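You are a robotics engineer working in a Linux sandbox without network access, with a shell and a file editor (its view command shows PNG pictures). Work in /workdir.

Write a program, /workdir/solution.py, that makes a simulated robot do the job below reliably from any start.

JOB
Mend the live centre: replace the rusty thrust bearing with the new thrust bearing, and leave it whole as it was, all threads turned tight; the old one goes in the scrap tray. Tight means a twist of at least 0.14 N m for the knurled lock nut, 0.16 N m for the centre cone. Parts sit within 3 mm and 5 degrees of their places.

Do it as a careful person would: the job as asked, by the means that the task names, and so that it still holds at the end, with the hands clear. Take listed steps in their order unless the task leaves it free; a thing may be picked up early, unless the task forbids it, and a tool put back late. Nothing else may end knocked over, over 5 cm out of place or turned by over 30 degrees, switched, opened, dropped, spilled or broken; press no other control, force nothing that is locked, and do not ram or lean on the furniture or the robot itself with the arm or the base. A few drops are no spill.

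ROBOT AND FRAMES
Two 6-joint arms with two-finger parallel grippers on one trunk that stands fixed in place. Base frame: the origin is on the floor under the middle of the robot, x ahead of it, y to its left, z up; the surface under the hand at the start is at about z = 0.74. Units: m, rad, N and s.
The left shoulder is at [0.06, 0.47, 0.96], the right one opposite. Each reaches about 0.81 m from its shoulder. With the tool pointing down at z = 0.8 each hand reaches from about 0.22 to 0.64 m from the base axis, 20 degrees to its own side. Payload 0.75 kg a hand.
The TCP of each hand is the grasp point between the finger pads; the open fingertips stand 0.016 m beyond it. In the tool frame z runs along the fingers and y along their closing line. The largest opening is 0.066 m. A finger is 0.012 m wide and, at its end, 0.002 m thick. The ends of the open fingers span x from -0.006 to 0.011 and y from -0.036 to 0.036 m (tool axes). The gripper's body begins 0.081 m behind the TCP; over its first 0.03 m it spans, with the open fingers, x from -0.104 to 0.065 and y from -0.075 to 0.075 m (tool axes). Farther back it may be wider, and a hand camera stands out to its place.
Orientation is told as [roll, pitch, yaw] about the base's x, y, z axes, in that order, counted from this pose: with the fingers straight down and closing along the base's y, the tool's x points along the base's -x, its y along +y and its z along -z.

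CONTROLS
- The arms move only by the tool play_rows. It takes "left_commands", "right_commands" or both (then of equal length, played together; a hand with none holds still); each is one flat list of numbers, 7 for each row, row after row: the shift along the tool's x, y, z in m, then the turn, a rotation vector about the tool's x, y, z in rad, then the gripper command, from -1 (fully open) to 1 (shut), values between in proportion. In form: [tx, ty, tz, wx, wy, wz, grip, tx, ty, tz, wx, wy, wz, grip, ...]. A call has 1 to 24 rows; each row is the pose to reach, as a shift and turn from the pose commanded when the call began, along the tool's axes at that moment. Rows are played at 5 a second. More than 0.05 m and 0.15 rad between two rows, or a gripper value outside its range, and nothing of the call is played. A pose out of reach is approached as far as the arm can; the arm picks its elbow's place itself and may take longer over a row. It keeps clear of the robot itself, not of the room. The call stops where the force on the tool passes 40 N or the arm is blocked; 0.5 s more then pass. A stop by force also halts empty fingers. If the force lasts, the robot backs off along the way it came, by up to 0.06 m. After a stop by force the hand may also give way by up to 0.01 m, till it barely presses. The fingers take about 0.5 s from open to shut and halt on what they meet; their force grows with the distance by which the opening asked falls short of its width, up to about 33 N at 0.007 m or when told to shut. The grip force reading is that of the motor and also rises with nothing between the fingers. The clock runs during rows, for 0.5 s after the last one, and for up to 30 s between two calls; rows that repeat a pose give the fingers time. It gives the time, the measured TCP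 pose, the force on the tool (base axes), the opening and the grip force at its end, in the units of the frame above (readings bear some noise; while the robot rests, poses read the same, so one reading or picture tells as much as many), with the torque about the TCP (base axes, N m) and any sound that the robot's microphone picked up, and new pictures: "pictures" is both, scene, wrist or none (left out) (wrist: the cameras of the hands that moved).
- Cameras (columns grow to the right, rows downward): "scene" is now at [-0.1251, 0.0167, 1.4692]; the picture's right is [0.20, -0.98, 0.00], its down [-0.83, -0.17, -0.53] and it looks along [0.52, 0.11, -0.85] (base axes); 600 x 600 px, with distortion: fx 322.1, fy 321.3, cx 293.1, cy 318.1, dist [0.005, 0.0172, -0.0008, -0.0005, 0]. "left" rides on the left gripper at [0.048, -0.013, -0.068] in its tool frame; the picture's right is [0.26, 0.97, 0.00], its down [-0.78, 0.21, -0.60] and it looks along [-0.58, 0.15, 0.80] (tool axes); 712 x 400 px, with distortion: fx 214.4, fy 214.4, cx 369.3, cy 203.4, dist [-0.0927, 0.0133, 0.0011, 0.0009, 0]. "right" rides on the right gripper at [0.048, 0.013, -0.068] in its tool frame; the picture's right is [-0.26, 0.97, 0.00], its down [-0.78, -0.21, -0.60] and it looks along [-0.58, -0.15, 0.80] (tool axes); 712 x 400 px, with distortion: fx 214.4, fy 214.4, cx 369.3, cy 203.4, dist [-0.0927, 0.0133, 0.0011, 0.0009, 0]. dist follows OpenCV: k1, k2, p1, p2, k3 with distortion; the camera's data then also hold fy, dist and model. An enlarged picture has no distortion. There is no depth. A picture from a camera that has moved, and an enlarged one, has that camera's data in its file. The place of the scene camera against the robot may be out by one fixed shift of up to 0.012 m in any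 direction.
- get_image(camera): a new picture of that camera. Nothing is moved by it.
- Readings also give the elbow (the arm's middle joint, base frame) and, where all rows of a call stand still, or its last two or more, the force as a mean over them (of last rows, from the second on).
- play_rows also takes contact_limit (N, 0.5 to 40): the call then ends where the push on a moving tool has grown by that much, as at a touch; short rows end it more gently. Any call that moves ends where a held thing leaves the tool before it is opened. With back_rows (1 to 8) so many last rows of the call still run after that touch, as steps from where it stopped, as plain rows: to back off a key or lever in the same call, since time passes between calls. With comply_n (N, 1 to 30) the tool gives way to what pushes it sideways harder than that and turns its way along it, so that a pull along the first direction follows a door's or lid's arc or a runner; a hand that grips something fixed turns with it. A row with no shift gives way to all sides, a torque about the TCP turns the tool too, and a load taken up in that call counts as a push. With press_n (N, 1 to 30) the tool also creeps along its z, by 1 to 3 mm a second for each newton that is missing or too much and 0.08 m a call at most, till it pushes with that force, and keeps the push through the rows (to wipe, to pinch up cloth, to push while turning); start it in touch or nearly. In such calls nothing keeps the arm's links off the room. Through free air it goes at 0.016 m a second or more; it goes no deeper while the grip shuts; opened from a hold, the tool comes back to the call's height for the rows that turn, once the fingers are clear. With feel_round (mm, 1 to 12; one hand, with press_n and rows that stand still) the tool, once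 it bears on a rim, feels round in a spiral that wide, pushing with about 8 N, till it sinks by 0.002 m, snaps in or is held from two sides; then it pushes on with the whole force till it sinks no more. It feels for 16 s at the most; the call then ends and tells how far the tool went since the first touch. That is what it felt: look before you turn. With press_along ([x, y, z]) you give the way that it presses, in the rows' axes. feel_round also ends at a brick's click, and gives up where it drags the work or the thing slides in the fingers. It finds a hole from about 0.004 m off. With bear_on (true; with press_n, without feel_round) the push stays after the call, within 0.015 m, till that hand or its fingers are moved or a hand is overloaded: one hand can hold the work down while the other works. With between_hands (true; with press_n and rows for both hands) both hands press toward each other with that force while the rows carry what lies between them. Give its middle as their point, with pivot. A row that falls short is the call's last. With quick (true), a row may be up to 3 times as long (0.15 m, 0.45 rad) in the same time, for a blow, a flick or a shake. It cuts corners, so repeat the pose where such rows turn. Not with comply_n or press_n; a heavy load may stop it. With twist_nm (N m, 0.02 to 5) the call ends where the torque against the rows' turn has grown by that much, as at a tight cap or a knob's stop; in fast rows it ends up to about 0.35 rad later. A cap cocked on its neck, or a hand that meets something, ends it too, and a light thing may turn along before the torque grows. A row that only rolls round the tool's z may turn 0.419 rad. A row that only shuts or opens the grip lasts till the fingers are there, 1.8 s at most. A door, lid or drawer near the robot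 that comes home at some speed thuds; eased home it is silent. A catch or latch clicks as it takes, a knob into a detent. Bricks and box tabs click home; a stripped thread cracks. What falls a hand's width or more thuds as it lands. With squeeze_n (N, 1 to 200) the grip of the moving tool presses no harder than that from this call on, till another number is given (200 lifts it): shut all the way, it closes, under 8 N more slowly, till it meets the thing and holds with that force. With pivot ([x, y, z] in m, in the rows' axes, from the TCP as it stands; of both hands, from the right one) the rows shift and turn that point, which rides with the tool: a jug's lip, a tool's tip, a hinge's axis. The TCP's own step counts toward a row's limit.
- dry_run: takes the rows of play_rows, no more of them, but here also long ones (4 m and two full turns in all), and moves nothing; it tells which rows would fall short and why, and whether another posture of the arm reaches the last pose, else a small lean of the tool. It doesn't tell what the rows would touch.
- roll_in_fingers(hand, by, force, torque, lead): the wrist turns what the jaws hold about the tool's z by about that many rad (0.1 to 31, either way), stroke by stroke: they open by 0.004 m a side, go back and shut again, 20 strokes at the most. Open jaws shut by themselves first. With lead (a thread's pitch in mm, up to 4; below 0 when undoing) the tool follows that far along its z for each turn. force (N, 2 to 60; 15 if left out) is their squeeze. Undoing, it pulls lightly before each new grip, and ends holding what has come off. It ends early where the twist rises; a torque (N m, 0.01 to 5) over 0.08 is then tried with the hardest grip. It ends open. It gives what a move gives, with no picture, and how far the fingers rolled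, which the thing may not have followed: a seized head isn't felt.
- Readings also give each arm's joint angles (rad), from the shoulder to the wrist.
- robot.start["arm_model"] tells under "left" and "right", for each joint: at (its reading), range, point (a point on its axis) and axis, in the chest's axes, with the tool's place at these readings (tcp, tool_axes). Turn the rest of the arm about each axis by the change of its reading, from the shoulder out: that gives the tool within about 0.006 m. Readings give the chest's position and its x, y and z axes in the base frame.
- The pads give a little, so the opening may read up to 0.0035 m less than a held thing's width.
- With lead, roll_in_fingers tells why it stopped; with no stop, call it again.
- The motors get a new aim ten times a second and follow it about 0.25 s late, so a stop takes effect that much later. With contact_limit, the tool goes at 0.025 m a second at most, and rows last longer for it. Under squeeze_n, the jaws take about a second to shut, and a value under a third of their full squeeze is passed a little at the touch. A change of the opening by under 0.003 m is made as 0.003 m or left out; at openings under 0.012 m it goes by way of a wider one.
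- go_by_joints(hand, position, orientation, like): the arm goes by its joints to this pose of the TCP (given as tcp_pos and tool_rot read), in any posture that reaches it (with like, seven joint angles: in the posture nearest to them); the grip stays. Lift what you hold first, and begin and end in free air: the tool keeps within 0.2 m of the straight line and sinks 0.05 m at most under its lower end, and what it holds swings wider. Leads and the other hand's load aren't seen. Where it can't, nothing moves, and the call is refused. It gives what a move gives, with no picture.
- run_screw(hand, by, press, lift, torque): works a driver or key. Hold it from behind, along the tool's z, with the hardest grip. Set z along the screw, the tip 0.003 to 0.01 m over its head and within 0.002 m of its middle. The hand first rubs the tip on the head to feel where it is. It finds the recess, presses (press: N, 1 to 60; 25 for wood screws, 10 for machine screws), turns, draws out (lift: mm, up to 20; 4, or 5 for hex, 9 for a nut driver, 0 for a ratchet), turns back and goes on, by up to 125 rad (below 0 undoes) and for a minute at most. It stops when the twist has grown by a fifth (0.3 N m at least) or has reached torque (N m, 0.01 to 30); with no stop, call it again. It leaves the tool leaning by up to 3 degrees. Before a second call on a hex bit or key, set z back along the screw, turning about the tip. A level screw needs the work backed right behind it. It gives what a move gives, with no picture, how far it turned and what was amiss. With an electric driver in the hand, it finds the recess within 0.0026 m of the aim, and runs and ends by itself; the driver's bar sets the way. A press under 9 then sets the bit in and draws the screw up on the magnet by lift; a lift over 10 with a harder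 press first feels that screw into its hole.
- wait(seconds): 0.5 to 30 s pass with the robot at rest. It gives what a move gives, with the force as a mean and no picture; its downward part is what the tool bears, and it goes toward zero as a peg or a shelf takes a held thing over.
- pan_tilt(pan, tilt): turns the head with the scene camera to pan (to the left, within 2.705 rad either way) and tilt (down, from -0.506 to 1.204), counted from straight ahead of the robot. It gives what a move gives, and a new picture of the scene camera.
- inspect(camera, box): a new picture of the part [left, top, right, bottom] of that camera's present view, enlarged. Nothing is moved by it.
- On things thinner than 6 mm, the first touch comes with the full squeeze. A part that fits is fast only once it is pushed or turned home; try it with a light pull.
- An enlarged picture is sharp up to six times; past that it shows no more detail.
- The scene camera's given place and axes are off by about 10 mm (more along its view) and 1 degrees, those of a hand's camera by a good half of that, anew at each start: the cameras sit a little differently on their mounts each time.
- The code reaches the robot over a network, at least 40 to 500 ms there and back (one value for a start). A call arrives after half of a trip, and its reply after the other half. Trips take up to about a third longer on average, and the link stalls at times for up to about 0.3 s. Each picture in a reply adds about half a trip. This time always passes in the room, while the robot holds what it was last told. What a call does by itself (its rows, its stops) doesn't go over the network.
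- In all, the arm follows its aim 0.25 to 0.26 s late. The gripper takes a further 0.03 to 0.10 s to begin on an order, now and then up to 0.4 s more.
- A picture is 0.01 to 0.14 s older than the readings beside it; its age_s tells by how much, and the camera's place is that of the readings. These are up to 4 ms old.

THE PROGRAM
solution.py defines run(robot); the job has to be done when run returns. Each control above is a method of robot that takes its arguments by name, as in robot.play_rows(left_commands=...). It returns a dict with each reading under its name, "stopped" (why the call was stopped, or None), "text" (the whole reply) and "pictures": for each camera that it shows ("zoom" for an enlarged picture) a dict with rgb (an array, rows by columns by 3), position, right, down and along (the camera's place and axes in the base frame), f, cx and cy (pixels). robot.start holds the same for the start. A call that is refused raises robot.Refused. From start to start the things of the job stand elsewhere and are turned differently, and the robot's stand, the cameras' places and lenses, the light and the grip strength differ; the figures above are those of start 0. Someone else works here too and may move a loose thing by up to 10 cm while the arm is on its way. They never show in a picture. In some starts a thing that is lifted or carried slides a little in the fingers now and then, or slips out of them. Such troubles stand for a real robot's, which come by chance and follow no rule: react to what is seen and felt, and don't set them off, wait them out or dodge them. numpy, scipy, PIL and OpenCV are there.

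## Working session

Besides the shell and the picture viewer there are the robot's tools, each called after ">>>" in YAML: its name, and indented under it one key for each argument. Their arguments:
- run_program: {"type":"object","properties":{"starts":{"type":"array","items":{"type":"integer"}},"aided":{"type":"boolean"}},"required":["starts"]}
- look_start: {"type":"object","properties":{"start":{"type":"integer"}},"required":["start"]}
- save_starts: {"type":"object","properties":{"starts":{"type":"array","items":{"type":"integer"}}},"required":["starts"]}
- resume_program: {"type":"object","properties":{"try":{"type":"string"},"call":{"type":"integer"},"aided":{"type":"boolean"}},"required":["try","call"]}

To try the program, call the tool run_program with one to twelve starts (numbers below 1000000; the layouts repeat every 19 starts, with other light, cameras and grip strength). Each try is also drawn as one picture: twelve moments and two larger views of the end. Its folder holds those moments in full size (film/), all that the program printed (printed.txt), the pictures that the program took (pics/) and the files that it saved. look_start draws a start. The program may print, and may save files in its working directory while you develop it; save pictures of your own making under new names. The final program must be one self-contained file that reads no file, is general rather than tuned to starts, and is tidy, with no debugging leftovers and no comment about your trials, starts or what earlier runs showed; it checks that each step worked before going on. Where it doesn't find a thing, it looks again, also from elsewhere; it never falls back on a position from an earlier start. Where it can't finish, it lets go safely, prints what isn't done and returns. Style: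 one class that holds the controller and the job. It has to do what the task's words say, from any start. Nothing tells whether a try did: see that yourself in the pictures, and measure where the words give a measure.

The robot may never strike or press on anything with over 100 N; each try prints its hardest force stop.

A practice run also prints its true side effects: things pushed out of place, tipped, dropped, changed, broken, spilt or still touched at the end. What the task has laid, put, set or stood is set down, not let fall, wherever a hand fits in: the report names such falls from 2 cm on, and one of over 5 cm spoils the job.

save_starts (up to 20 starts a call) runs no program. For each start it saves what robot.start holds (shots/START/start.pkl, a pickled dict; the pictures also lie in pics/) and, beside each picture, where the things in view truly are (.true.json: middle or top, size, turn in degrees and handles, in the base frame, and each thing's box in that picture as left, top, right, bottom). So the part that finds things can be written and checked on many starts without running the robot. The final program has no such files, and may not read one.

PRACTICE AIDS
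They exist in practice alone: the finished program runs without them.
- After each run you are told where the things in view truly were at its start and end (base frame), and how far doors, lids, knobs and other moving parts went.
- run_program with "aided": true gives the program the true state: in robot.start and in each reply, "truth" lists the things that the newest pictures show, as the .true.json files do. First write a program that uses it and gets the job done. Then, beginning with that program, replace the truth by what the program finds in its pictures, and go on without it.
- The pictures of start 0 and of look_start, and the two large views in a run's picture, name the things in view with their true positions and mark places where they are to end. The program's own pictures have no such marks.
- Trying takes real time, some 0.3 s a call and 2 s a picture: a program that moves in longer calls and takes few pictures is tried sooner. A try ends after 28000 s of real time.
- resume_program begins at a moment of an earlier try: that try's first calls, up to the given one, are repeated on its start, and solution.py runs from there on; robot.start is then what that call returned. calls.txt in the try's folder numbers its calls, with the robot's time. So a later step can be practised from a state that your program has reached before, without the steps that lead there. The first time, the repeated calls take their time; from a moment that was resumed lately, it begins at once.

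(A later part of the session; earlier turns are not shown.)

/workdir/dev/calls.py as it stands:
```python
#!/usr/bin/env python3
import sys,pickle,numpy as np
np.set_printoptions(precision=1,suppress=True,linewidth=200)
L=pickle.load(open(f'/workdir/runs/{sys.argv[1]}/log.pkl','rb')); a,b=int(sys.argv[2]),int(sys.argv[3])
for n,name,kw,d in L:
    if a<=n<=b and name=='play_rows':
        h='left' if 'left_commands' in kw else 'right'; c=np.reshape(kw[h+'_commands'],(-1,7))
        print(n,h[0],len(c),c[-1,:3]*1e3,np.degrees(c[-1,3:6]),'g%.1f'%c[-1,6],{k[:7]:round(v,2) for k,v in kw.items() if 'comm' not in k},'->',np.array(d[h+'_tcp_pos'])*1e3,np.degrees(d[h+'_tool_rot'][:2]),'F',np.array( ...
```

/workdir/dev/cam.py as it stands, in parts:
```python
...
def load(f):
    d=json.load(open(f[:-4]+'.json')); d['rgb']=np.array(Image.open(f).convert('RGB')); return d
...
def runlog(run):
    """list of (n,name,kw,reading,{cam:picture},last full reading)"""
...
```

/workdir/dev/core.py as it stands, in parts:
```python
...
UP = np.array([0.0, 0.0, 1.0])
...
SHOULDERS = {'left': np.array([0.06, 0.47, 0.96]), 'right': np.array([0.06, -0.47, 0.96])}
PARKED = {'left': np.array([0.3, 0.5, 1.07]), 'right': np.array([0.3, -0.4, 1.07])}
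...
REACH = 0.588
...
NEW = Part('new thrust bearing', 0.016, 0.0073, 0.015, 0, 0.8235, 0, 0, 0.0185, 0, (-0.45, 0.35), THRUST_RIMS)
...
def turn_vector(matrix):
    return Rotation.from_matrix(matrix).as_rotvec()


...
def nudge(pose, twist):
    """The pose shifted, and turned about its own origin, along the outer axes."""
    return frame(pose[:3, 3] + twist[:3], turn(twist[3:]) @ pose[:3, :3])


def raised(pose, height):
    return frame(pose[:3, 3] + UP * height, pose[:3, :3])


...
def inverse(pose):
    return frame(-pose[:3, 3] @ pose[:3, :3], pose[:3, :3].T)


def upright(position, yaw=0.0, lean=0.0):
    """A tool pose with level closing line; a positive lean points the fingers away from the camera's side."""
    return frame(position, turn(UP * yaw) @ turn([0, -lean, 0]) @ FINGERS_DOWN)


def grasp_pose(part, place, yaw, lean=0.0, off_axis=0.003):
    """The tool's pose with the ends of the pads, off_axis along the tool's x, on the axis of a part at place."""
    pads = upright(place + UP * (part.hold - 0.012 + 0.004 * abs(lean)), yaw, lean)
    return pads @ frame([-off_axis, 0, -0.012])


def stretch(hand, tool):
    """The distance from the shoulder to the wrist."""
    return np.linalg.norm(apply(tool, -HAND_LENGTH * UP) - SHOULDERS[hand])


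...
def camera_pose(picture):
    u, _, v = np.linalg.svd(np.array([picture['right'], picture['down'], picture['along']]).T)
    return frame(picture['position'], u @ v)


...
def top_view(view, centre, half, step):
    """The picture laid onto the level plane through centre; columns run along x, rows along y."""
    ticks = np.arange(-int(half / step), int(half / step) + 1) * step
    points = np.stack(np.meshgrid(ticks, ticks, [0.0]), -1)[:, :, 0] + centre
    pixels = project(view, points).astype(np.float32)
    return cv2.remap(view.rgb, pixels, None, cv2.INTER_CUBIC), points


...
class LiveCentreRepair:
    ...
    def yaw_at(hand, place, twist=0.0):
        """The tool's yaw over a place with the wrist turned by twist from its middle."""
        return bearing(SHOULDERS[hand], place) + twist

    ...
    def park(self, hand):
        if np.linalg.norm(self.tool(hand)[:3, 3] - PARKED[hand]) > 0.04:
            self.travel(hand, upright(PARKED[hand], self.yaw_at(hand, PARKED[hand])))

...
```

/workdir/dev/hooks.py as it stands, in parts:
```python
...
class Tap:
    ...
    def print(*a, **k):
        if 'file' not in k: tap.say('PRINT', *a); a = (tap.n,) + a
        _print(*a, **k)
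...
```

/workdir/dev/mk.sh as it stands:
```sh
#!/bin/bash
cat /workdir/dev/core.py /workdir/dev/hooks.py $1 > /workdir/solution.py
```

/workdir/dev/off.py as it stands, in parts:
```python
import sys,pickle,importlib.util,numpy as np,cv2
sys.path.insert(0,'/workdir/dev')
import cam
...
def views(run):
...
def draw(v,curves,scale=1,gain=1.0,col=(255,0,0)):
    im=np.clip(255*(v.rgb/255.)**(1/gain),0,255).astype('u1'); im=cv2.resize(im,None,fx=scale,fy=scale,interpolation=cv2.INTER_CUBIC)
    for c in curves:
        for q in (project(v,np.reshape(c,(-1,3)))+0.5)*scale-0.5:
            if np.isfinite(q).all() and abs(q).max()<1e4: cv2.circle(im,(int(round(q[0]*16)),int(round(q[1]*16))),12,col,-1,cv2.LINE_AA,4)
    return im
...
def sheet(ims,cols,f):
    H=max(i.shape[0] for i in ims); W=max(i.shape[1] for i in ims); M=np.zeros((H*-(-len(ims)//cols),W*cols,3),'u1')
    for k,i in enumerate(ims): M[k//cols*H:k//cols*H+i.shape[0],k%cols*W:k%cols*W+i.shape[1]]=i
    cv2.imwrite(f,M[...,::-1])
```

```bash
cd /workdir; grep -v -e '  locate' -e '  align' -e leaflet -e ' tray ' -e undo runs/026_start12/dbg.txt | sed -n '/STEP scrap/,$p' | cut -c1-200 | head -120
```

```text
205 STEP scrap rusty thrust bearing 0  t 368 real 260
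218   grasp rusty thrust bearing 0.0304 TRUE z 0.8235 tilt 0
221   hold rusty thrust bearing [ 3.5 -0.2 18. ] 0.64 [ 3.3 -0.2 18.2] 0.64 tip -0.5 TRUE z 0.8955 tilt 0 err [0.1 0.6 1.1]
221 put left rusty thrust bearing [ 0.28 -0.06  0.74] yaw -1.18 lean 0.0 gap 0.043 cost 0.00 
226   down True 0.0144 TRUE z 0.7525 tilt 2
228   down True 0.0061 TRUE z 0.7435 tilt 2
230   down True 0.0022 TRUE z 0.7405 tilt 0
233 see left rusty thrust bearing [ 0.2778 -0.0561  0.7424] score 0.65 warm 0.68 TRUE z 0.7395 tilt 0 err [ 0.3 -0.9  2.9]
233 pick right rusty thrust bearing [ 0.2778 -0.0561  0.74  ] yaw 1.09 lean 0.0 gap 0.059 cost 0.00 
242 mount right [-1.4217  3.9231 -2.521 ] [0.0053 0.6048 0.2732] 102 
253 joints right [-0.1  0.6  0.3] [-1.   0.  -0.2  2.3 -1.3  0.8] [0.3865 0.1818] cost 4 [3, 3, 3, 3, 3] 
258 see right rusty thrust bearing [ 0.2925 -0.0667  0.736 ] score 0.08 warm -0.01 TRUE z 0.7395 tilt 0 err [72.9 23.5 -3.5]
258 PRINT Trouble: the rusty thrust bearing is not where it was.
258 STEP scrap rusty thrust bearing 1  t 460 real 319
263 see scene new thrust bearing [0.3632 0.0069 0.74  ] score 0.43 warm -0.04 TRUE z 0.7395 tilt 0 err [0.7 0.1 0.5]
264 see scene centre cone [0.4275 0.4638 0.744 ] score 0.44 warm -0.07 TRUE z 0.7440 tilt 0 err [-1.1 -0.1  0. ]
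265 see scene knurled lock nut [0.3458 0.3508 0.744 ] score 0.58 warm -0.07 TRUE z 0.7435 tilt 0 err [0.3 0.9 0.5]
266 see scene sealed ball bearing [0.4306 0.3504 0.744 ] score 0.56 warm -0.95 TRUE z 0.7435 tilt 0 err [0.1 0.6 0.5]
267 see scene brass spacer [0.3447 0.4665 0.744 ] score 0.64 warm 0.89 TRUE z 0.7440 tilt 0 err [0.2 0.7 0. ]
270 see scene rusty thrust bearing [0.439  0.1991 0.74  ] score 0.27 warm -0.05 
271 see scene rusty thrust bearing [0.4092 0.1891 0.78  ] score 0.35 warm -0.05 
272 see scene rusty thrust bearing [ 0.221  -0.0908  0.74  ] score 0.25 warm 0.05 TRUE z 0.7395 tilt 0 err [ 1.4 -0.6  0.5]
273 see scene rusty thrust bearing [ 0.2209 -0.0909  0.74  ] score 0.25 warm 0.04 TRUE z 0.7395 tilt 0 err [ 1.3 -0.7  0.5]
274 see scene rusty thrust bearing [ 0.4296 -0.0436  0.744 ] score 0.20 warm 1.13 TRUE z 0.7395 tilt 0 err [210.1  46.6   4.5]
279 see left rusty thrust bearing [ 0.2199 -0.0918  0.74  ] score 0.58 warm 0.72 TRUE z 0.7395 tilt 0 err [ 0.3 -1.6  0.5]
279 pick right rusty thrust bearing [ 0.2199 -0.0918  0.74  ] yaw 1.17 lean 0.0 gap 0.106 cost 0.00 
285 see right rusty thrust bearing [ 0.2197 -0.0895  0.7406] score 0.60 warm 0.68 TRUE z 0.7395 tilt 0 err [0.2 0.6 1.1]
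288 see right rusty thrust bearing [ 0.2196 -0.0895  0.7411] score 0.61 warm 0.66 TRUE z 0.7395 tilt 0 err [0.1 0.6 1.6]
288   pick [ -1.   -0.5 -63.2] [0.4 0.8 1. ] 
290 see right rusty thrust bearing [ 0.2197 -0.0895  0.7414] score 0.61 warm 0.68 TRUE z 0.7395 tilt 0 err [0.2 0.6 1.9]
290   pick [ -1.   -0.3 -62.8] [0.4 0.8 1. ] 
292 see right rusty thrust bearing [ 0.2196 -0.0894  0.7412] score 0.59 warm 0.68 TRUE z 0.7395 tilt 0 err [0.1 0.8 1.7]
292   pick [ -1.2  -0.  -62.7] [0.4 0.8 1. ] 
294 see right rusty thrust bearing [ 0.2199 -0.0894  0.7409] score 0.59 warm 0.67 TRUE z 0.7395 tilt 0 err [0.3 0.8 1.4]
294   pick [ -1.1   0.2 -62.9] [0.4 0.8 1. ] 
296 see right rusty thrust bearing [ 0.2197 -0.0895  0.7408] score 0.59 warm 0.67 TRUE z 0.7395 tilt 0 err [0.2 0.6 1.3]
296   pick [ -1.2   0.3 -62.6] [0.4 0.8 1. ] 
298 see right rusty thrust bearing [ 0.2197 -0.0895  0.741 ] score 0.59 warm 0.67 TRUE z 0.7395 tilt 0 err [0.2 0.6 1.5]
298   pick [ -1.3   0.4 -62.3] [0.5 0.8 1.1] 
301   grasp rusty thrust bearing 0.0 TRUE z 0.7395 tilt 0
302 PRINT Trouble: the fingers missed the rusty thrust bearing.
302 STEP scrap rusty thrust bearing 2  t 511 real 364
307 see scene new thrust bearing [0.3632 0.0069 0.74  ] score 0.43 warm -0.04 TRUE z 0.7395 tilt 0 err [0.7 0.1 0.5]
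308 see scene centre cone [0.4276 0.4638 0.744 ] score 0.44 warm -0.07 TRUE z 0.7440 tilt 0 err [-1.  -0.1  0. ]
309 see scene knurled lock nut [0.3457 0.3508 0.744 ] score 0.57 warm -0.07 TRUE z 0.7435 tilt 0 err [0.2 0.9 0.5]
310 see scene sealed ball bearing [0.4306 0.3504 0.744 ] score 0.56 warm -0.95 TRUE z 0.7435 tilt 0 err [0.1 0.6 0.5]
311 see scene brass spacer [0.3449 0.4665 0.744 ] score 0.64 warm 0.89 TRUE z 0.7440 tilt 0 err [0.3 0.7 0. ]
312 see scene rusty thrust bearing [ 0.221  -0.0908  0.74  ] score 0.25 warm 0.05 TRUE z 0.7395 tilt 0 err [ 1.4 -0.6  0.5]
313 see scene rusty thrust bearing [0.439  0.1989 0.74  ] score 0.26 warm -0.05 
314 see scene rusty thrust bearing [0.4092 0.1892 0.78  ] score 0.36 warm -0.05 
315 see scene rusty thrust bearing [ 0.221  -0.0908  0.74  ] score 0.25 warm 0.05 TRUE z 0.7395 tilt 0 err [ 1.4 -0.6  0.5]
316 see scene rusty thrust bearing [ 0.221  -0.0907  0.74  ] score 0.25 warm 0.05 TRUE z 0.7395 tilt 0 err [ 1.5 -0.6  0.5]
317 see scene rusty thrust bearing [ 0.4295 -0.0434  0.744 ] score 0.20 warm 1.13 TRUE z 0.7395 tilt 0 err [209.9  46.7   4.5]
317 pick right rusty thrust bearing [ 0.2197 -0.0895  0.74  ] yaw 1.17 lean 0.0 gap 0.106 cost 0.00 
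322 see right rusty thrust bearing [ 0.2197 -0.0897  0.7409] score 0.61 warm 0.67 TRUE z 0.7395 tilt 0 err [0.2 0.5 1.4]
325 see right rusty thrust bearing [ 0.2196 -0.0897  0.7415] score 0.59 warm 0.67 TRUE z 0.7395 tilt 0 err [0.1 0.5 2. ]
325   pick [  0.4   0.2 -65.3] [0.5 0.4 0.7] 
327 see right rusty thrust bearing [ 0.2197 -0.0894  0.7409] score 0.58 warm 0.67 TRUE z 0.7395 tilt 0 err [0.2 0.8 1.4]
327   pick [  0.3   0.6 -65.5] [0.5 0.4 0.7] 
329 see right rusty thrust bearing [ 0.2197 -0.0894  0.741 ] score 0.59 warm 0.68 TRUE z 0.7395 tilt 0 err [0.2 0.8 1.5]
329   pick [  0.3   0.7 -65.1] [0.5 0.4 0.7] 
331 see right rusty thrust bearing [ 0.2197 -0.0894  0.7411] score 0.59 warm 0.68 TRUE z 0.7395 tilt 0 err [0.2 0.8 1.6]
331   pick [  0.2   0.8 -64.8] [0.5 0.4 0.7] 
333 see right rusty thrust bearing [ 0.2192 -0.0893  0.7411] score 0.59 warm 0.68 TRUE z 0.7395 tilt 0 err [-0.3  0.9  1.6]
333   pick [  0.1   1.  -64.7] [0.5 0.4 0.7] 
335 see right rusty thrust bearing [ 0.2194 -0.0893  0.7409] score 0.60 warm 0.66 TRUE z 0.7395 tilt 0 err [-0.2  0.9  1.4]
335   pick [  0.2   1.2 -64.8] [0.5 0.4 0.7] 
338   grasp rusty thrust bearing 0.0 TRUE z 0.7395 tilt 0
339 PRINT Trouble: the fingers missed the rusty thrust bearing.
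339 STEP scrap rusty thrust bearing 3  t 551 real 404
344 see scene new thrust bearing [0.3632 0.0069 0.74  ] score 0.43 warm -0.04 TRUE z 0.7395 tilt 0 err [0.7 0.1 0.5]
345 see scene centre cone [0.4276 0.4638 0.744 ] score 0.44 warm -0.07 TRUE z 0.7440 tilt 0 err [-1.  -0.1  0. ]
346 see scene knurled lock nut [0.3457 0.3507 0.744 ] score 0.57 warm -0.07 TRUE z 0.7435 tilt 0 err [0.2 0.8 0.5]
347 see scene sealed ball bearing [0.4306 0.3504 0.744 ] score 0.56 warm -0.94 TRUE z 0.7435 tilt 0 err [0.1 0.6 0.5]
348 see scene brass spacer [0.3447 0.4665 0.744 ] score 0.64 warm 0.89 TRUE z 0.7440 tilt 0 err [0.2 0.7 0. ]
349 see scene rusty thrust bearing [ 0.221  -0.0909  0.74  ] score 0.25 warm 0.05 TRUE z 0.7395 tilt 0 err [ 1.4 -0.7  0.5]
350 see scene rusty thrust bearing [0.4092 0.1892 0.78  ] score 0.36 warm -0.05 
351 see scene rusty thrust bearing [0.4395 0.1988 0.74  ] score 0.27 warm -0.05 
352 see scene rusty thrust bearing [ 0.221  -0.0908  0.74  ] score 0.25 warm 0.05 TRUE z 0.7395 tilt 0 err [ 1.4 -0.6  0.5]
353 see scene rusty thrust bearing [ 0.221  -0.0909  0.74  ] score 0.25 warm 0.05 TRUE z 0.7395 tilt 0 err [ 1.5 -0.7  0.5]
354 see scene rusty thrust bearing [ 0.4296 -0.0434  0.744 ] score 0.20 warm 1.13 TRUE z 0.7395 tilt 0 err [210.1  46.7   4.5]
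354 pick right rusty thrust bearing [ 0.2194 -0.0893  0.74  ] yaw 1.17 lean 0.0 gap 0.106 cost 0.00 
359 see right rusty thrust bearing [ 0.2196 -0.0895  0.741 ] score 0.60 warm 0.67 TRUE z 0.7395 tilt 0 err [0.1 0.6 1.5]
362 see right rusty thrust bearing [ 0.2195 -0.0894  0.7409] score 0.60 warm 0.69 TRUE z 0.7395 tilt 0 err [-0.1  0.8  1.4]
362   pick [  0.    0.6 -64.9] [0.2 0.3 1. ] 
364 see right rusty thrust bearing [ 0.2195 -0.0895  0.7413] score 0.60 warm 0.67 TRUE z 0.7395 tilt 0 err [-0.1  0.6  1.8]
364   pick [ -0.1   0.8 -64.3] [0.3 0.3 1. ] 
366 see right rusty thrust bearing [ 0.2195 -0.0894  0.7409] score 0.60 warm 0.67 TRUE z 0.7395 tilt 0 err [-0.1  0.8  1.4]
366   pick [ -0.1   1.2 -64.4] [0.2 0.2 1.2] 
368 see right rusty thrust bearing [ 0.2194 -0.0895  0.7413] score 0.59 warm 0.68 TRUE z 0.7395 tilt 0 err [-0.2  0.6  1.8]
368   pick [ -0.5   1.4 -63.9] [0.3 0.2 1.1] 
370 see right rusty thrust bearing [ 0.2195 -0.0894  0.7411] score 0.58 warm 0.67 TRUE z 0.7395 tilt 0 err [-0.1  0.8  1.6]
370   pick [ -0.5   1.8 -63.7] [0.3 0.2 1.1] 
372 see right rusty thrust bearing [ 0.2195 -0.0894  0.7411] score 0.60 warm 0.68 TRUE z 0.7395 tilt 0 err [-0.1  0.8  1.6]
372   pick [ -0.4   1.9 -63.6] [0.3 0.1 1.1] 
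375   grasp rusty thrust bearing 0.0 TRUE z 0.7395 tilt 0
376 PRINT Trouble: the fingers missed the rusty thrust bearing.
376 STEP scrap rusty thrust bearing 4  t 591 real 445
381 see scene new thrust bearing [0.3634 0.0069 0.74  ] score 0.43 warm -0.04 TRUE z 0.7395 tilt 0 err [0.8 0.1 0.5]
382 see scene centre cone [0.4275 0.4638 0.744 ] score 0.44 warm -0.07 TRUE z 0.7440 tilt 0 err [-1.1 -0.1  0. ]
383 see scene knurled lock nut [0.3457 0.3505 0.744 ] score 0.57 warm -0.07 TRUE z 0.7435 tilt 0 err [0.2 0.7 0.5]
384 see scene sealed ball bearing [0.4306 0.3504 0.744 ] score 0.56 warm -0.95 TRUE z 0.7435 tilt 0 err [0.1 0.6 0.5]
385 see scene brass spacer [0.3447 0.4665 0.744 ] score 0.64 warm 0.89 TRUE z 0.7440 tilt 0 err [0.2 0.7 0. ]
386 see scene rusty thrust bearing [ 0.221  -0.0908  0.74  ] score 0.25 warm 0.05 TRUE z 0.7395 tilt 0 err [ 1.4 -0.6  0.5]
387 see scene rusty thrust bearing [0.4092 0.1892 0.78  ] score 0.36 warm -0.05 
388 see scene rusty thrust bearing [0.4395 0.1988 0.74  ] score 0.27 warm -0.05 
389 see scene rusty thrust bearing [ 0.221  -0.0908  0.74  ] score 0.25 warm 0.04 TRUE z 0.7395 tilt 0 err [ 1.4 -0.6  0.5]
390 see scene rusty thrust bearing [ 0.4295 -0.0434  0.744 ] score 0.20 warm 1.13 TRUE z 0.7395 tilt 0 err [209.9  46.7   4.5]
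391 see scene rusty thrust bearing [ 0.221  -0.0909  0.74  ] score 0.25 warm 0.05 TRUE z 0.7395 tilt 0 err [ 1.5 -0.7  0.5]
391 pick right rusty thrust bearing [ 0.2195 -0.0894  0.74  ] yaw 1.17 lean 0.0 gap 0.106 cost 0.00 
396 see right rusty thrust bearing [ 0.2195 -0.0895  0.7408] score 0.59 warm 0.68 TRUE z 0.7395 tilt 0 err [-0.1  0.6  1.2]
399 see right rusty thrust bearing [ 0.2195 -0.0894  0.741 ] score 0.59 warm 0.67 TRUE z 0.7395 tilt 0 err [-0.1  0.8  1.5]
399   pick [ -1.    0.9 -62.8] [0.1 0.5 1. ] 
401 see right rusty thrust bearing [ 0.2196 -0.0894  0.7411] score 0.62 warm 0.68 TRUE z 0.7395 tilt 0 err [0.1 0.8 1.6]
401   pick [ -1.    1.1 -62.7] [0.1 0.5 1. ] 
403 see right rusty thrust bearing [ 0.2195 -0.0894  0.7414] score 0.60 warm 0.69 TRUE z 0.7395 tilt 0 err [-0.1  0.8  1.9]
403   pick [ -1.2   1.3 -62.3] [0.1 0.5 1. ] 
405 see right rusty thrust bearing [ 0.2196 -0.0893  0.7412] score 0.60 warm 0.67 TRUE z 0.7395 tilt 0 err [0.1 0.9 1.7]
405   pick [ -1.4   1.3 -61.7] [0.1 0.5 1. ] 
407 see right rusty thrust bearing [ 0.2195 -0.0894  0.7414] score 0.59 warm 0.68 TRUE z 0.7395 tilt 0 err [-0.1  0.8  1.9]
```

```bash
cd /workdir; python3 dev/calls.py 026_start12 279 302 | cut -c1-220; ls runs/026_start12 runs/026_start12/film; sed -n 283,292p runs/026_start12/calls.txt | cut -c1-300
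```

```text
280 l 12 [ 90.2 210.6 -67.7] [  0.8   1.  -24.2] g1.0 {} -> [ 289.6  502.1 1073.7] [-1.   1.8] F [-0.8  0.2 -3.2] Tz 0.0 w 0.0 j6 -0.044 
281 r 1 [-0.9  1.3  5.8] [-0.2  1.   0.1] g-0.5 {} -> [ 297.4 -407.6 1080.3] [-1.2  1.1] F [0.  0.4 1.6] Tz -0.01 w 0.05 j6 -0.045 
282 r 2 [0. 0. 0.] [0. 0. 0.] g-0.5 {'squeeze': 200} -> [ 297.6 -407.6 1080. ] [-1.2  1.1] F [-0.4 -0.1  1.9] Tz 0.03 w 0.05 j6 -0.045 
283 r 17 [-23.6 328.9 147.9] [  3.   -2.2 -50.4] g-0.5 {} -> [215.8 -96.5 921.2] [-3.6  1.9] F [-1.5 -5.1 -0.9] Tz -0.05 w 0.05 j6 0.044 
284 r 11 [ -2.3   3.4 132.9] [-1.5  0.5 -1.5] g-0.5 {} -> [219.6 -91.1 822.9] [-2.8  1.5] F [0.1 1.5 3.5] Tz 0.0 w 0.05 j6 0.019 
286 r 4 [-0.1  1.3 29.3] [-0.8 -0.  -0.9] g-0.5 {} -> [219.6 -91.4 822.5] [-2.7  1.5] F [0.  1.5 3.1] Tz 0.02 w 0.0499 j6 0.019 
287 r 10 [-1.8  2.1 59.6] [-0.8 -0.  -1. ] g-0.5 {} -> [219.1 -91.7 822.5] [-2.7  1.6] F [1.3 0.5 2.6] Tz -0.03 w 0.0499 j6 0.019 
289 r 5 [-1.   3.7 63.1] [-0.8 -0.1 -1. ] g-0.5 {} -> [219.1 -91.9 822.2] [-2.7  1.6] F [1.  0.2 2.3] Tz -0.01 w 0.0499 j6 0.019 
291 r 5 [-1.1  2.9 62.8] [-0.8 -0.1 -1. ] g-0.5 {} -> [219.2 -92.1 822. ] [-2.7  1.6] F [-0.2  1.   2.1] Tz -0.02 w 0.0499 j6 0.019 
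293 r 5 [-1.3  4.  62.6] [-0.8 -0.2 -1. ] g-0.5 {} -> [219.7 -92.5 821.6] [-2.7  1.6] F [0.5 0.8 3.1] Tz -0.04 w 0.0499 j6 0.019 
295 r 5 [-1.4  3.1 62.8] [-0.8 -0.2 -1. ] g-0.5 {} -> [219.7 -92.6 821.4] [-2.7  1.7] F [ 0.7 -0.3  2.2] Tz -0.02 w 0.0499 j6 0.019 
297 r 5 [-1.7  4.1 62.5] [-0.8 -0.2 -1.1] g-0.5 {} -> [219.8 -92.7 821.3] [-2.7  1.7] F [0.5 0.9 3.3] Tz -0.05 w 0.0499 j6 0.019 
299 r 5 [-1.6  3.3 62.2] [-0.8 -0.2 -1.1] g-0.5 {} -> [219.8 -92.8 821.2] [-2.7  1.7] F [ 0.8 -0.5  3.5] Tz -0.02 w 0.0499 j6 0.019 
300 r 1 [-4.3  0.5 -7.6] [ 0.1 -1.   0.1] g-0.5 {} -> [219.8 -92.8 821.7] [-2.6  1.8] F [ 0.4 -2.1 -0.6] Tz 0.03 w 0.0499 j6 0.012 
301 r 2 [0. 0. 0.] [0. 0. 0.] g1.0 {'squeeze': 200} -> [219.9 -92.  821.8] [-2.4  1.6] F [-0.2  1.1 -0.8] Tz -0.01 w 0.0 j6 0.012 
302 r 2 [0. 0. 0.] [0. 0. 0.] g-0.5 {'squeeze': 200} -> [219.9 -92.5 822.3] [-2.6  1.8] F [-1.2 -4.  -0.2] Tz 0.03 w 0.0499 j6 0.016 
runs/026_start12:
calls.txt
dbg.txt
film
film.png
log.pkl
pics
printed.txt
solution.py

runs/026_start12/film:
00_0s.png
01_19s.png
02_46s.png
03_87s.png
04_116s.png
05_151s.png
06_196s.png
07_250s.png
08_314s.png
09_436s.png
10_539s.png
11_637s.png
283 491.9 s play_rows
284 494.4 s play_rows
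285 494.6 s inspect
286 496.2 s play_rows
287 497.5 s play_rows
288 497.7 s inspect
289 499.1 s play_rows
290 499.4 s inspect
291 500.8 s play_rows
292 501.0 s inspect
```

```bash
cd /workdir; grep -v -e '  locate' -e '  align' -e leaflet -e ' tray ' -e undo runs/026_start14/dbg.txt | sed -n '/STEP fit knurled/,$p' | cut -c1-200 | head -70; python3 dev/calls.py 026_start14 395 421 | cut -c1-220
```

```text
387 STEP fit knurled lock nut 0  t 639 real 474
387 pick left knurled lock nut [0.2959 0.3472 0.744 ] yaw 0.82 lean 0.0 gap 0.013 cost 0.34 
393 see left knurled lock nut [0.2959 0.3452 0.7492] score 0.37 warm -0.03 TRUE z 0.7435 tilt 0 err [ 0.6 -2.8  5.7]
396 see left knurled lock nut [0.297  0.3474 0.7444] score 0.37 warm -0.03 TRUE z 0.7435 tilt 0 err [ 1.7 -0.5  0.9]
396   pick [ 0.7  3.1 -8.2] [0.1 0.2 0.3] 
398 see left knurled lock nut [0.2969 0.3477 0.7443] score 0.37 warm -0.03 TRUE z 0.7435 tilt 0 err [ 1.6 -0.3  0.8]
398   pick [-0.7 -0.4  0.3] [-0.1 -0.3 -0. ] 
400   grasp knurled lock nut 0.0257 TRUE z 0.7445 tilt 0
402   hold knurled lock nut [ 3.7  0.2 19.2] 0.42 [ 3.8  0.2 19.3] 0.44 tip 0.5 TRUE z 0.7655 tilt 0 err [ 1.3 -0.5  0.1]
403 SOUND heard: thud
403 play_rows STOPPED stopped in row 11 (left hand): the held thing left the tool; the commanded pose is now the measured one
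403 PRINT Trouble: the knurled lock nut slipped out of the fingers.
403 STEP fit knurled lock nut 1  t 666 real 490
408 see scene centre cone [0.3798 0.4634 0.744 ] score 0.41 warm -0.07 TRUE z 0.7440 tilt 0 err [ 0.5 -0.5  0. ]
409 see scene rusty thrust bearing [ 0.4213 -0.0851  0.744 ] score 0.67 warm 0.69 TRUE z 0.7435 tilt 0 err [-0.  -0.1  0.5]
412 see scene knurled lock nut [0.4155 0.2119 0.74  ] score 0.28 warm -0.06 
413 see scene knurled lock nut [0.4166 0.2052 0.74  ] score 0.25 warm -0.08 
414 see scene knurled lock nut [0.4154 0.212  0.74  ] score 0.28 warm -0.07 
415 see scene knurled lock nut [0.4153 0.2123 0.74  ] score 0.29 warm -0.07 
415 pick left knurled lock nut [0.4153 0.2123 0.74  ] yaw -0.50 lean 0.0 gap 0.004 cost 0.53 
420 see left knurled lock nut [0.4256 0.2107 0.7374] score 0.07 warm -0.02 
420 PRINT Trouble: the knurled lock nut is not where it was.
420 STEP fit knurled lock nut 2  t 686 real 516
425 see scene centre cone [0.3797 0.4637 0.744 ] score 0.41 warm -0.07 TRUE z 0.7440 tilt 0 err [ 0.4 -0.3  0. ]
426 see scene rusty thrust bearing [ 0.4213 -0.085   0.744 ] score 0.67 warm 0.69 TRUE z 0.7435 tilt 0 err [-0.   0.   0.5]
429 see scene knurled lock nut [0.4155 0.2119 0.74  ] score 0.27 warm -0.07 
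430 see scene knurled lock nut [0.4165 0.2048 0.74  ] score 0.25 warm -0.09 
431 see scene knurled lock nut [0.4155 0.2118 0.74  ] score 0.28 warm -0.06 
432 see scene knurled lock nut [0.4154 0.2122 0.74  ] score 0.29 warm -0.06 
432 pick left knurled lock nut [0.4154 0.2122 0.74  ] yaw -0.50 lean 0.0 gap 0.004 cost 0.54 
437 see left knurled lock nut [0.4255 0.2094 0.7346] score 0.07 warm -0.02 
437 PRINT Trouble: the knurled lock nut is not where it was.
437 STEP fit knurled lock nut 3  t 709 real 537
442 see scene centre cone [0.3798 0.4635 0.744 ] score 0.40 warm -0.07 TRUE z 0.7440 tilt 0 err [ 0.5 -0.4  0. ]
443 see scene rusty thrust bearing [ 0.4213 -0.085   0.744 ] score 0.67 warm 0.68 TRUE z 0.7435 tilt 0 err [-0.   0.   0.5]
446 see scene knurled lock nut [0.4155 0.2119 0.74  ] score 0.28 warm -0.07 
447 see scene knurled lock nut [0.4165 0.2048 0.74  ] score 0.24 warm -0.08 
448 see scene knurled lock nut [0.4154 0.2121 0.74  ] score 0.28 warm -0.07 
449 see scene knurled lock nut [0.4153 0.2123 0.74  ] score 0.29 warm -0.07 
449 pick left knurled lock nut [0.4153 0.2123 0.74  ] yaw -0.50 lean 0.0 gap 0.004 cost 0.53 
454 see left knurled lock nut [0.4238 0.2082 0.7331] score 0.07 warm -0.01 
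454 PRINT Trouble: the knurled lock nut is not where it was.
454 STEP fit knurled lock nut 4  t 732 real 560
459 see scene centre cone [0.3798 0.4635 0.744 ] score 0.41 warm -0.07 TRUE z 0.7440 tilt 0 err [ 0.5 -0.4  0. ]
460 see scene rusty thrust bearing [ 0.4213 -0.085   0.744 ] score 0.66 warm 0.68 TRUE z 0.7435 tilt 0 err [-0.   0.   0.5]
463 see scene knurled lock nut [0.4155 0.2119 0.74  ] score 0.30 warm -0.07 
463 pick left knurled lock nut [0.4155 0.2119 0.74  ] yaw -0.50 lean 0.0 gap 0.004 cost 0.54 
468 see left knurled lock nut [0.425  0.2064 0.7359] score 0.06 warm -0.01 
468 PRINT Trouble: the knurled lock nut is not where it was.
468 PRINT Stopped: the step failed five times. Not done: fit knurled lock nut, fit centre cone
470 END t 760 real 581
395 l 6 [-0.1 -1.  30.3] [ 0.1  0.4 -0.4] g-0.3 {} -> [291.2 350.6 771.3] [1.5 0.4] F [ 0.8 -0.8  1.9] Tz -0.05 w 0.044 j6 1.271 
397 l 11 [-3.1  1.4  8.2] [-0.2 -0.1 -0.1] g-0.3 {} -> [292.4 354.1 762.9] [1.9 0.6] F [ 0.8 -1.2  2. ] Tz 0.01 w 0.044 j6 1.26 
399 l 1 [-0.9 -5.8 -4.8] [ 1.  -0.3 -0.2] g-0.3 {} -> [292.2 354.2 762.7] [2.  0.4] F [ 0.   0.3 -2.7] Tz 0.05 w 0.044 j6 1.271 
400 l 2 [0. 0. 0.] [0. 0. 0.] g1.0 {'squeeze': 200} -> [292.4 353.8 762.8] [1.9 0.5] F [ 1.9 -1.2 -0.3] Tz -0.05 w 0.0257 j6 1.269 
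401 l 6 [ -0.7  -1.8 -23.7] [ 0.6 -0.2  0. ] g1.0 {} -> [292.2 353.9 784.2] [1.7 0.4] F [-0.1  0.6 -4.6] Tz 0.05 w 0.0257 j6 1.272 
403 l 11 [  -0.1    2.7 -130.3] [0.  0.  0.1] g1.0 {} -> [292.  355.5 911.5] [1.8 0.4] F [0.7 0.5 1.2] Tz -0.05 w 0.0 j6 1.264 in row 11 
404 l 4 [ 0.  0. -0.] [ 0.   0.  72.4] g1.0 {} -> [291.9 355.1 911.5] [0.1 1.8] F [ 0.2 -0.1  0.4] Tz 0.01 w 0.0 j6 0.005 
405 l 11 [  66.7  135.2 -164.2] [  0.8  -1.  -32.7] g1.0 {} -> [ 296.1  502.7 1075.1] [-0.3  1.1] F [-2.7 -0.8 -3.3] Tz 0.01 w 0.0 j6 -0.033 
416 l 1 [ 2.3 -1.2 -0.4] [ 0.1 -0.5 -0.1] g1.0 {} -> [ 296.2  501.9 1076.7] [-0.3  0.8] F [3.2 0.6 2.8] Tz 0.0 w 0.0 j6 -0.028 
417 l 2 [0. 0. 0.] [0. 0. 0.] g-0.3 {'squeeze': 200} -> [ 296.3  501.9 1077.3] [-0.3  0.6] F [-2.4 -0.8 -1.1] Tz 0.03 w 0.0442 j6 -0.028 
418 l 17 [ -83.5 -302.7  164.5] [-1.1  2.  35.6] g-0.3 {} -> [408.5 213.7 912.6] [0.6 2.8] F [-4.1  2.9 -0.2] Tz 0.0 w 0.0442 j6 0.133 
419 l 10 [ -4.4   5.6 124. ] [ 0.1 -0.6  0.2] g-0.3 {} -> [415.  213.7 792.3] [0.3 1.5] F [ 1.8 -0.7  1.6] Tz 0.0 w 0.0442 j6 0.115 
421 l 10 [  -5.4   -0.8 -134.5] [ 0.3 -2.  -0. ] g-0.3 {} -> [418.1 212.2 910.8] [0.2 1.7] F [ 0.2 -0.5 -4.1] Tz -0.01 w 0.0442 j6 0.108 
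```

View /workdir/runs/026_start12/film/10_539s.png

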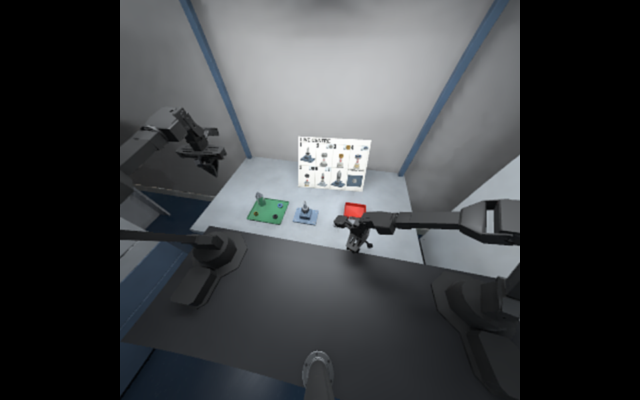

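```bash
cd /workdir; grep -l dry_run dev/*.py; cat dev/x2.py | head -30; python3 - <<'E'
import pickle,numpy as np
L=pickle.load(open('runs/026_start14/log.pkl','rb'))
for e in L:
    if 403<=e[0]<=410:
        for t in e[3].get('truth') or []:
            if 'nut' in t['name'] or 'table' in t['name'] or 'bench' in t['name']: print(e[0],t)
print([t for t in L[0][3]['truth'] if 'centre' not in t or t['name'] not in ('x',)][:3])
print([t['name'] for t in L[0][3]['truth']])
E
```

```text
def go(j, tap):
    def curve(part, step, n):
        out = []
        for k in range(n):
            j.play_rows('left', [[0, 0, 0, 0, 0, step]] * 2)
            tq = j.twist_on_tool()
            if k % 3 == 2:
                j.call('get_image', camera='left'); out.append('%.2f/%d/%.2f' % (tq, tap.truth[part.name]['yaw'], j.wrist_angle('left')))
            else: out.append('%.2f' % tq)
        print(part.name, step, ' '.join(out))
    for part in (CONE, NUT):
        j.reach_down(part, 0); j.grasp_on_spindle(part, 0)
        curve(part, -0.012, 54)
        if part is CONE:
            j.release(); j.places[part] = j.on_axis(part.seat); j.take_off(CONE)
    curve(NUT, 0.024, 72)
    j.release(); j.places[NUT] = j.on_axis(NUT.seat)
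    j.fit(CONE)
    j.reach_down(CONE, 0); j.grasp_on_spindle(CONE, 0)
    curve(CONE, 0.024, 54)
    j.release()
403 {'name': 'knurled lock nut', 'centre': [0.184, 0.35, 0.747], 'size': [0.027, 0.027, 0.015], 'yaw': 156.0, 'tilt': 0, 'foot_top_z': [0.74, 0.755]}
404 {'name': 'knurled lock nut', 'centre': [0.184, 0.35, 0.747], 'size': [0.027, 0.027, 0.015], 'yaw': 156.0, 'tilt': 0, 'foot_top_z': [0.74, 0.755]}
405 {'name': 'knurled lock nut', 'centre': [0.184, 0.35, 0.747], 'size': [0.027, 0.027, 0.015], 'yaw': 156.0, 'tilt': 0, 'foot_top_z': [0.74, 0.755]}
[{'name': 'thrust bearing', 'centre': [0.335, 0.042, 0.747], 'size': [0.032, 0.032, 0.015], 'yaw': -30.0, 'tilt': 0, 'foot_top_z': [0.74, 0.755]}, {'name': 'centre cone', 'centre': [0.33, 0.18, 0.865], 'size': [0.042, 0.042, 0.104], 'yaw': -90.0, 'tilt': 0, 'foot_top_z': [0.813, 0.917]}, {'name': 'scrap tray', 'top': [0.41, -0.09, 0.744], 'size': [0.104, 0.084], 'yaw': -90.0}]
['thrust bearing', 'centre cone', 'scrap tray', 'scrap tray', 'leaflet', 'green parts tray']
```

```bash
cd /workdir; cat > /tmp/a.py <<'E'
import sys; sys.path.insert(0,'/workdir/dev')
from off import *
V=views('026_start14'); print([k for k in V if 400<k<416])
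j,v=V[407]() if 407 in V else None
print(v.rgb.shape,v.f)
import cam
L=cam.runlog('/workdir/runs/026_start14')
p=cam.load(L[1][4]['scene']); print(p['rgb'].shape, p['f'])
w=SimpleNamespace(rgb=p['rgb'],f=p['f'],centre=np.array([p['cx'],p['cy']]),pose=nudge(camera_pose(p),j.scene_error))
im,pts=top_view(w,np.array([0.4,0.1,0.74]),0.8,0.002)
im=np.ascontiguousarray(im.transpose(1,0,2)[::-1,::-1])
for x in np.arange(-0.2,1.21,0.1):
    r=int((1.2-x)/0.002); cv2.line(im,(0,r),(12,r),(255,255,0)); cv2.putText(im,'%.1f'%x,(14,r+4),0,0.4,(255,255,0))
for y in np.arange(-0.6,0.9,0.1):
    c=int((0.9-y)/0.002); cv2.line(im,(c,0),(c,12),(255,255,0)); cv2.putText(im,'%.1f'%y,(c-12,24),0,0.4,(255,255,0))
sheet([im,draw(v,[[0.184,0.35,0.755]],gain=1.5)],2,'/tmp/a.png')
E
python3 /tmp/a.py
```

```text
[402, 406, 407, 408, 409, 410, 411, 412, 413, 414, 415]
(600, 600, 3) 542.0
(600, 600, 3) 287.2
```

View /tmp/a.png

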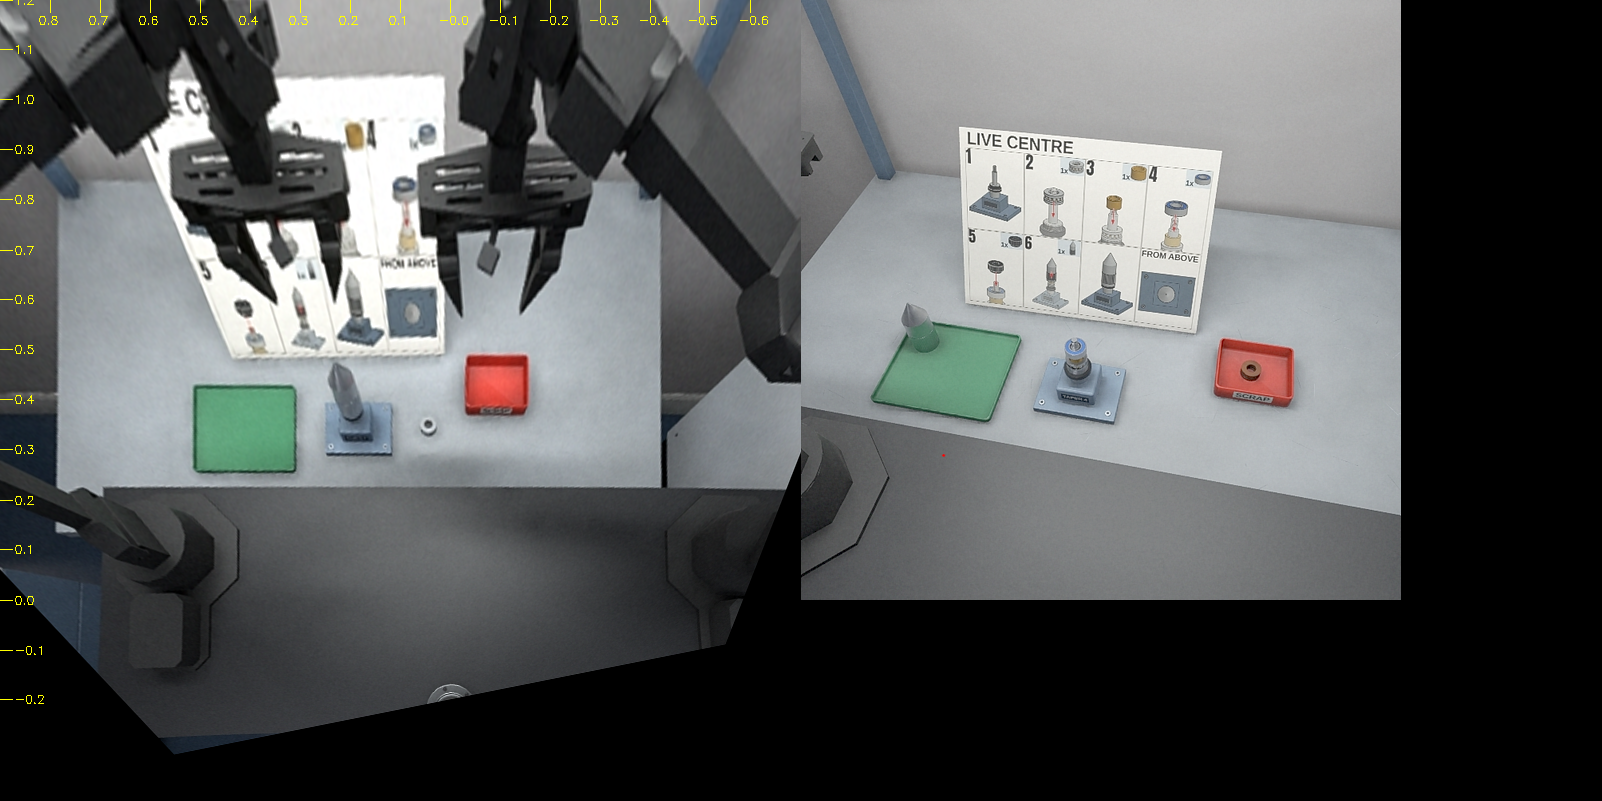

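```bash
cd /workdir; cat > dev/x3.py <<'E'
def go(j, tap):
    def dry(hand, poses):
        c = j.command[hand]; rows = []
        for p in poses:
            rel = inverse(c) @ p; rows += [*rel[:3, 3], *turn_vector(rel[:3, :3]), -0.5]
        try: return tap._r.dry_run(**{hand + '_commands': [float(v) for v in rows]})
        except tap.Refused as e: return {'text': 'REFUSED ' + str(e)}
    for hand in SHOULDERS: j.park(hand)
    hand = 'right'
    for place, lean in (([0.22, -0.09, 0.74], 0), ([0.35, -0.09, 0.74], 0), ([0.65, 0.1, 0.74], 0)):
        place = np.array(place); yaw = j.yaw_at(hand, place)
        r = dry(hand, [grasp_pose(NEW, place + UP * 0.15, yaw, lean), grasp_pose(NEW, place, yaw, lean)])
        print({k: v for k, v in r.items() if k != 'pictures'})
E
dev/mk.sh dev/x3.py
```

```text
(no output)
```

>>> run_program:
  starts: [12]

```text
start 12: the program ran to its end; ended at 8 s after 5 calls; force stops 0; side effects: none; picture: runs/027_start12/film.png
truly, at the start (base frame, m): thrust bearing middle [0.356, 0.005, 0.747], turned -160.0 degrees; centre cone middle [0.38, 0.18, 0.865], turned -90.0 degrees; scrap tray top [0.46, -0.09, 0.744], turned -90.0 degrees; scrap tray middle [0.46, -0.09, 0.755], turned -90.0 degrees; green parts tray middle [0.38, 0.405, 0.746], turned -90.0 degrees
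truly, at the end (base frame, m): thrust bearing middle [0.356, 0.005, 0.747], turned -160.0 degrees; centre cone middle [0.38, 0.18, 0.865], turned -90.0 degrees; scrap tray top [0.46, -0.09, 0.744], turned -90.0 degrees; green parts tray middle [0.38, 0.405, 0.746], turned -90.0 degrees
2 {'stopped': None, 'text': "right hand would fall short: row 2 (row 2: the arm would meet the robot's body; short by 0.066 m and 0.0 rad; no clear posture reaches the last pose from here; it does with the tool turned by [-0.192, 0.489, 0.0] rad about the base axes)", 'right hand would fall short': "row 2 (row 2: the arm would meet the robot's body; short by 0.066 m and 0.0 rad; no clear posture reaches the last pose from here; it does with the tool turned by [-0.192, 0.489, 0.0] rad about the base axes)"}
2 {'stopped': None, 'text': 'every row is in reach', 'every row is in reach': ''}
2 {'stopped': None, 'text': 'right hand would fall short: row 1, 2 (row 1: the arm is stretched; short by 0.277 m and 0.209 rad; no clear posture reaches the last pose from here)', 'right hand would fall short': 'row 1, 2 (row 1: the arm is stretched; short by 0.277 m and 0.209 rad; no clear posture reaches the last pose from here)'}
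```

```bash
cd /workdir; cat > dev/x3.py <<'E'
def go(j, tap):
    def dry(hand, poses):
        c = j.command[hand]; rows = []
        for p in poses:
            rel = inverse(c) @ p; rows += [*rel[:3, 3], *turn_vector(rel[:3, :3]), -0.5]
        try: return tap._r.dry_run(**{hand + '_commands': [float(v) for v in rows]})
        except tap.Refused as e: return {'text': 'REFUSED ' + str(e)}
    for hand in SHOULDERS: j.park(hand)
    rng = np.random.default_rng(int(j.state['left_tcp_pos'][0] * 1e4))
    out = []
    for k in range(900):
        hand = 'left' if rng.random() < 0.7 else 'right'
        place = np.array([rng.uniform(0.15, 0.3), rng.uniform(-0.1, 0.65) * (1 if hand == 'left' else -0.6), 0.74])
        twist = rng.uniform(-2.6, 2.6); lean = rng.uniform(-0.9, 0.9)
        yaw = j.yaw_at(hand, place, twist); tool = grasp_pose(NEW, place, yaw, lean)
        if not 0.15 < stretch(hand, tool) < REACH: continue
        mid = upright(PARKED[hand], j.yaw_at(hand, PARKED[hand], twist / 2))
        r = dry(hand, [mid, raised(tool, 0.17), tool])
        out.append((hand, place, twist, lean, tool, r['text']))
    pickle.dump(out, open('dry.pkl', 'wb'))
E
dev/mk.sh dev/x3.py
```

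```text
(no output)
```

>>> run_program:
  starts: [12,14,3]
  aided: true

```text
start 12: the program ran to its end; ended at 173 s after 790 calls; force stops 0; side effects: none; picture: runs/028_start12/film.png
truly, at the start (base frame, m): thrust bearing middle [0.356, 0.005, 0.747], turned -160.0 degrees; centre cone middle [0.38, 0.18, 0.865], turned -90.0 degrees; scrap tray top [0.46, -0.09, 0.744], turned -90.0 degrees; scrap tray middle [0.46, -0.09, 0.755], turned -90.0 degrees; green parts tray middle [0.38, 0.405, 0.746], turned -90.0 degrees
truly, at the end (base frame, m): thrust bearing middle [0.356, 0.005, 0.747], turned -160.0 degrees; centre cone middle [0.38, 0.18, 0.865], turned -90.0 degrees; scrap tray top [0.46, -0.09, 0.744], turned -90.0 degrees; green parts tray middle [0.38, 0.405, 0.746], turned -90.0 degrees

start 14: the program ran to its end; ended at 127 s after 789 calls; force stops 0; side effects: none; picture: runs/028_start14/film.png
truly, at the start (base frame, m): thrust bearing middle [0.335, 0.042, 0.747], turned -30.0 degrees; centre cone middle [0.33, 0.18, 0.865], turned -90.0 degrees; scrap tray top [0.41, -0.09, 0.744], turned -90.0 degrees; scrap tray middle [0.41, -0.09, 0.755], turned -90.0 degrees; leaflet middle [0.572, 0.223, 0.873], turned -89.0 degrees; green parts tray middle [0.33, 0.405, 0.746], turned -90.0 degrees
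truly, at the end (base frame, m): thrust bearing middle [0.335, 0.042, 0.747], turned -30.0 degrees; centre cone middle [0.33, 0.18, 0.865], turned -90.0 degrees; scrap tray top [0.41, -0.09, 0.744], turned -90.0 degrees; green parts tray middle [0.33, 0.405, 0.746], turned -90.0 degrees

start 3: the program ran to its end; ended at 88 s after 789 calls; force stops 0; side effects: none; picture: runs/028_start3/film.png
truly, at the start (base frame, m): thrust bearing middle [0.546, 0.111, 0.747], turned 99.0 degrees; centre cone middle [0.48, 0.18, 0.865], turned -90.0 degrees; scrap tray top [0.451, -0.072, 0.744], turned 47.0 degrees; scrap tray middle [0.451, -0.072, 0.755], turned 47.0 degrees; green parts tray middle [0.48, 0.405, 0.746], turned -90.0 degrees
truly, at the end (base frame, m): thrust bearing middle [0.546, 0.111, 0.747], turned 99.0 degrees; centre cone middle [0.48, 0.18, 0.865], turned -90.0 degrees; scrap tray top [0.451, -0.072, 0.744], turned 47.0 degrees; green parts tray middle [0.48, 0.405, 0.746], turned -90.0 degrees
```

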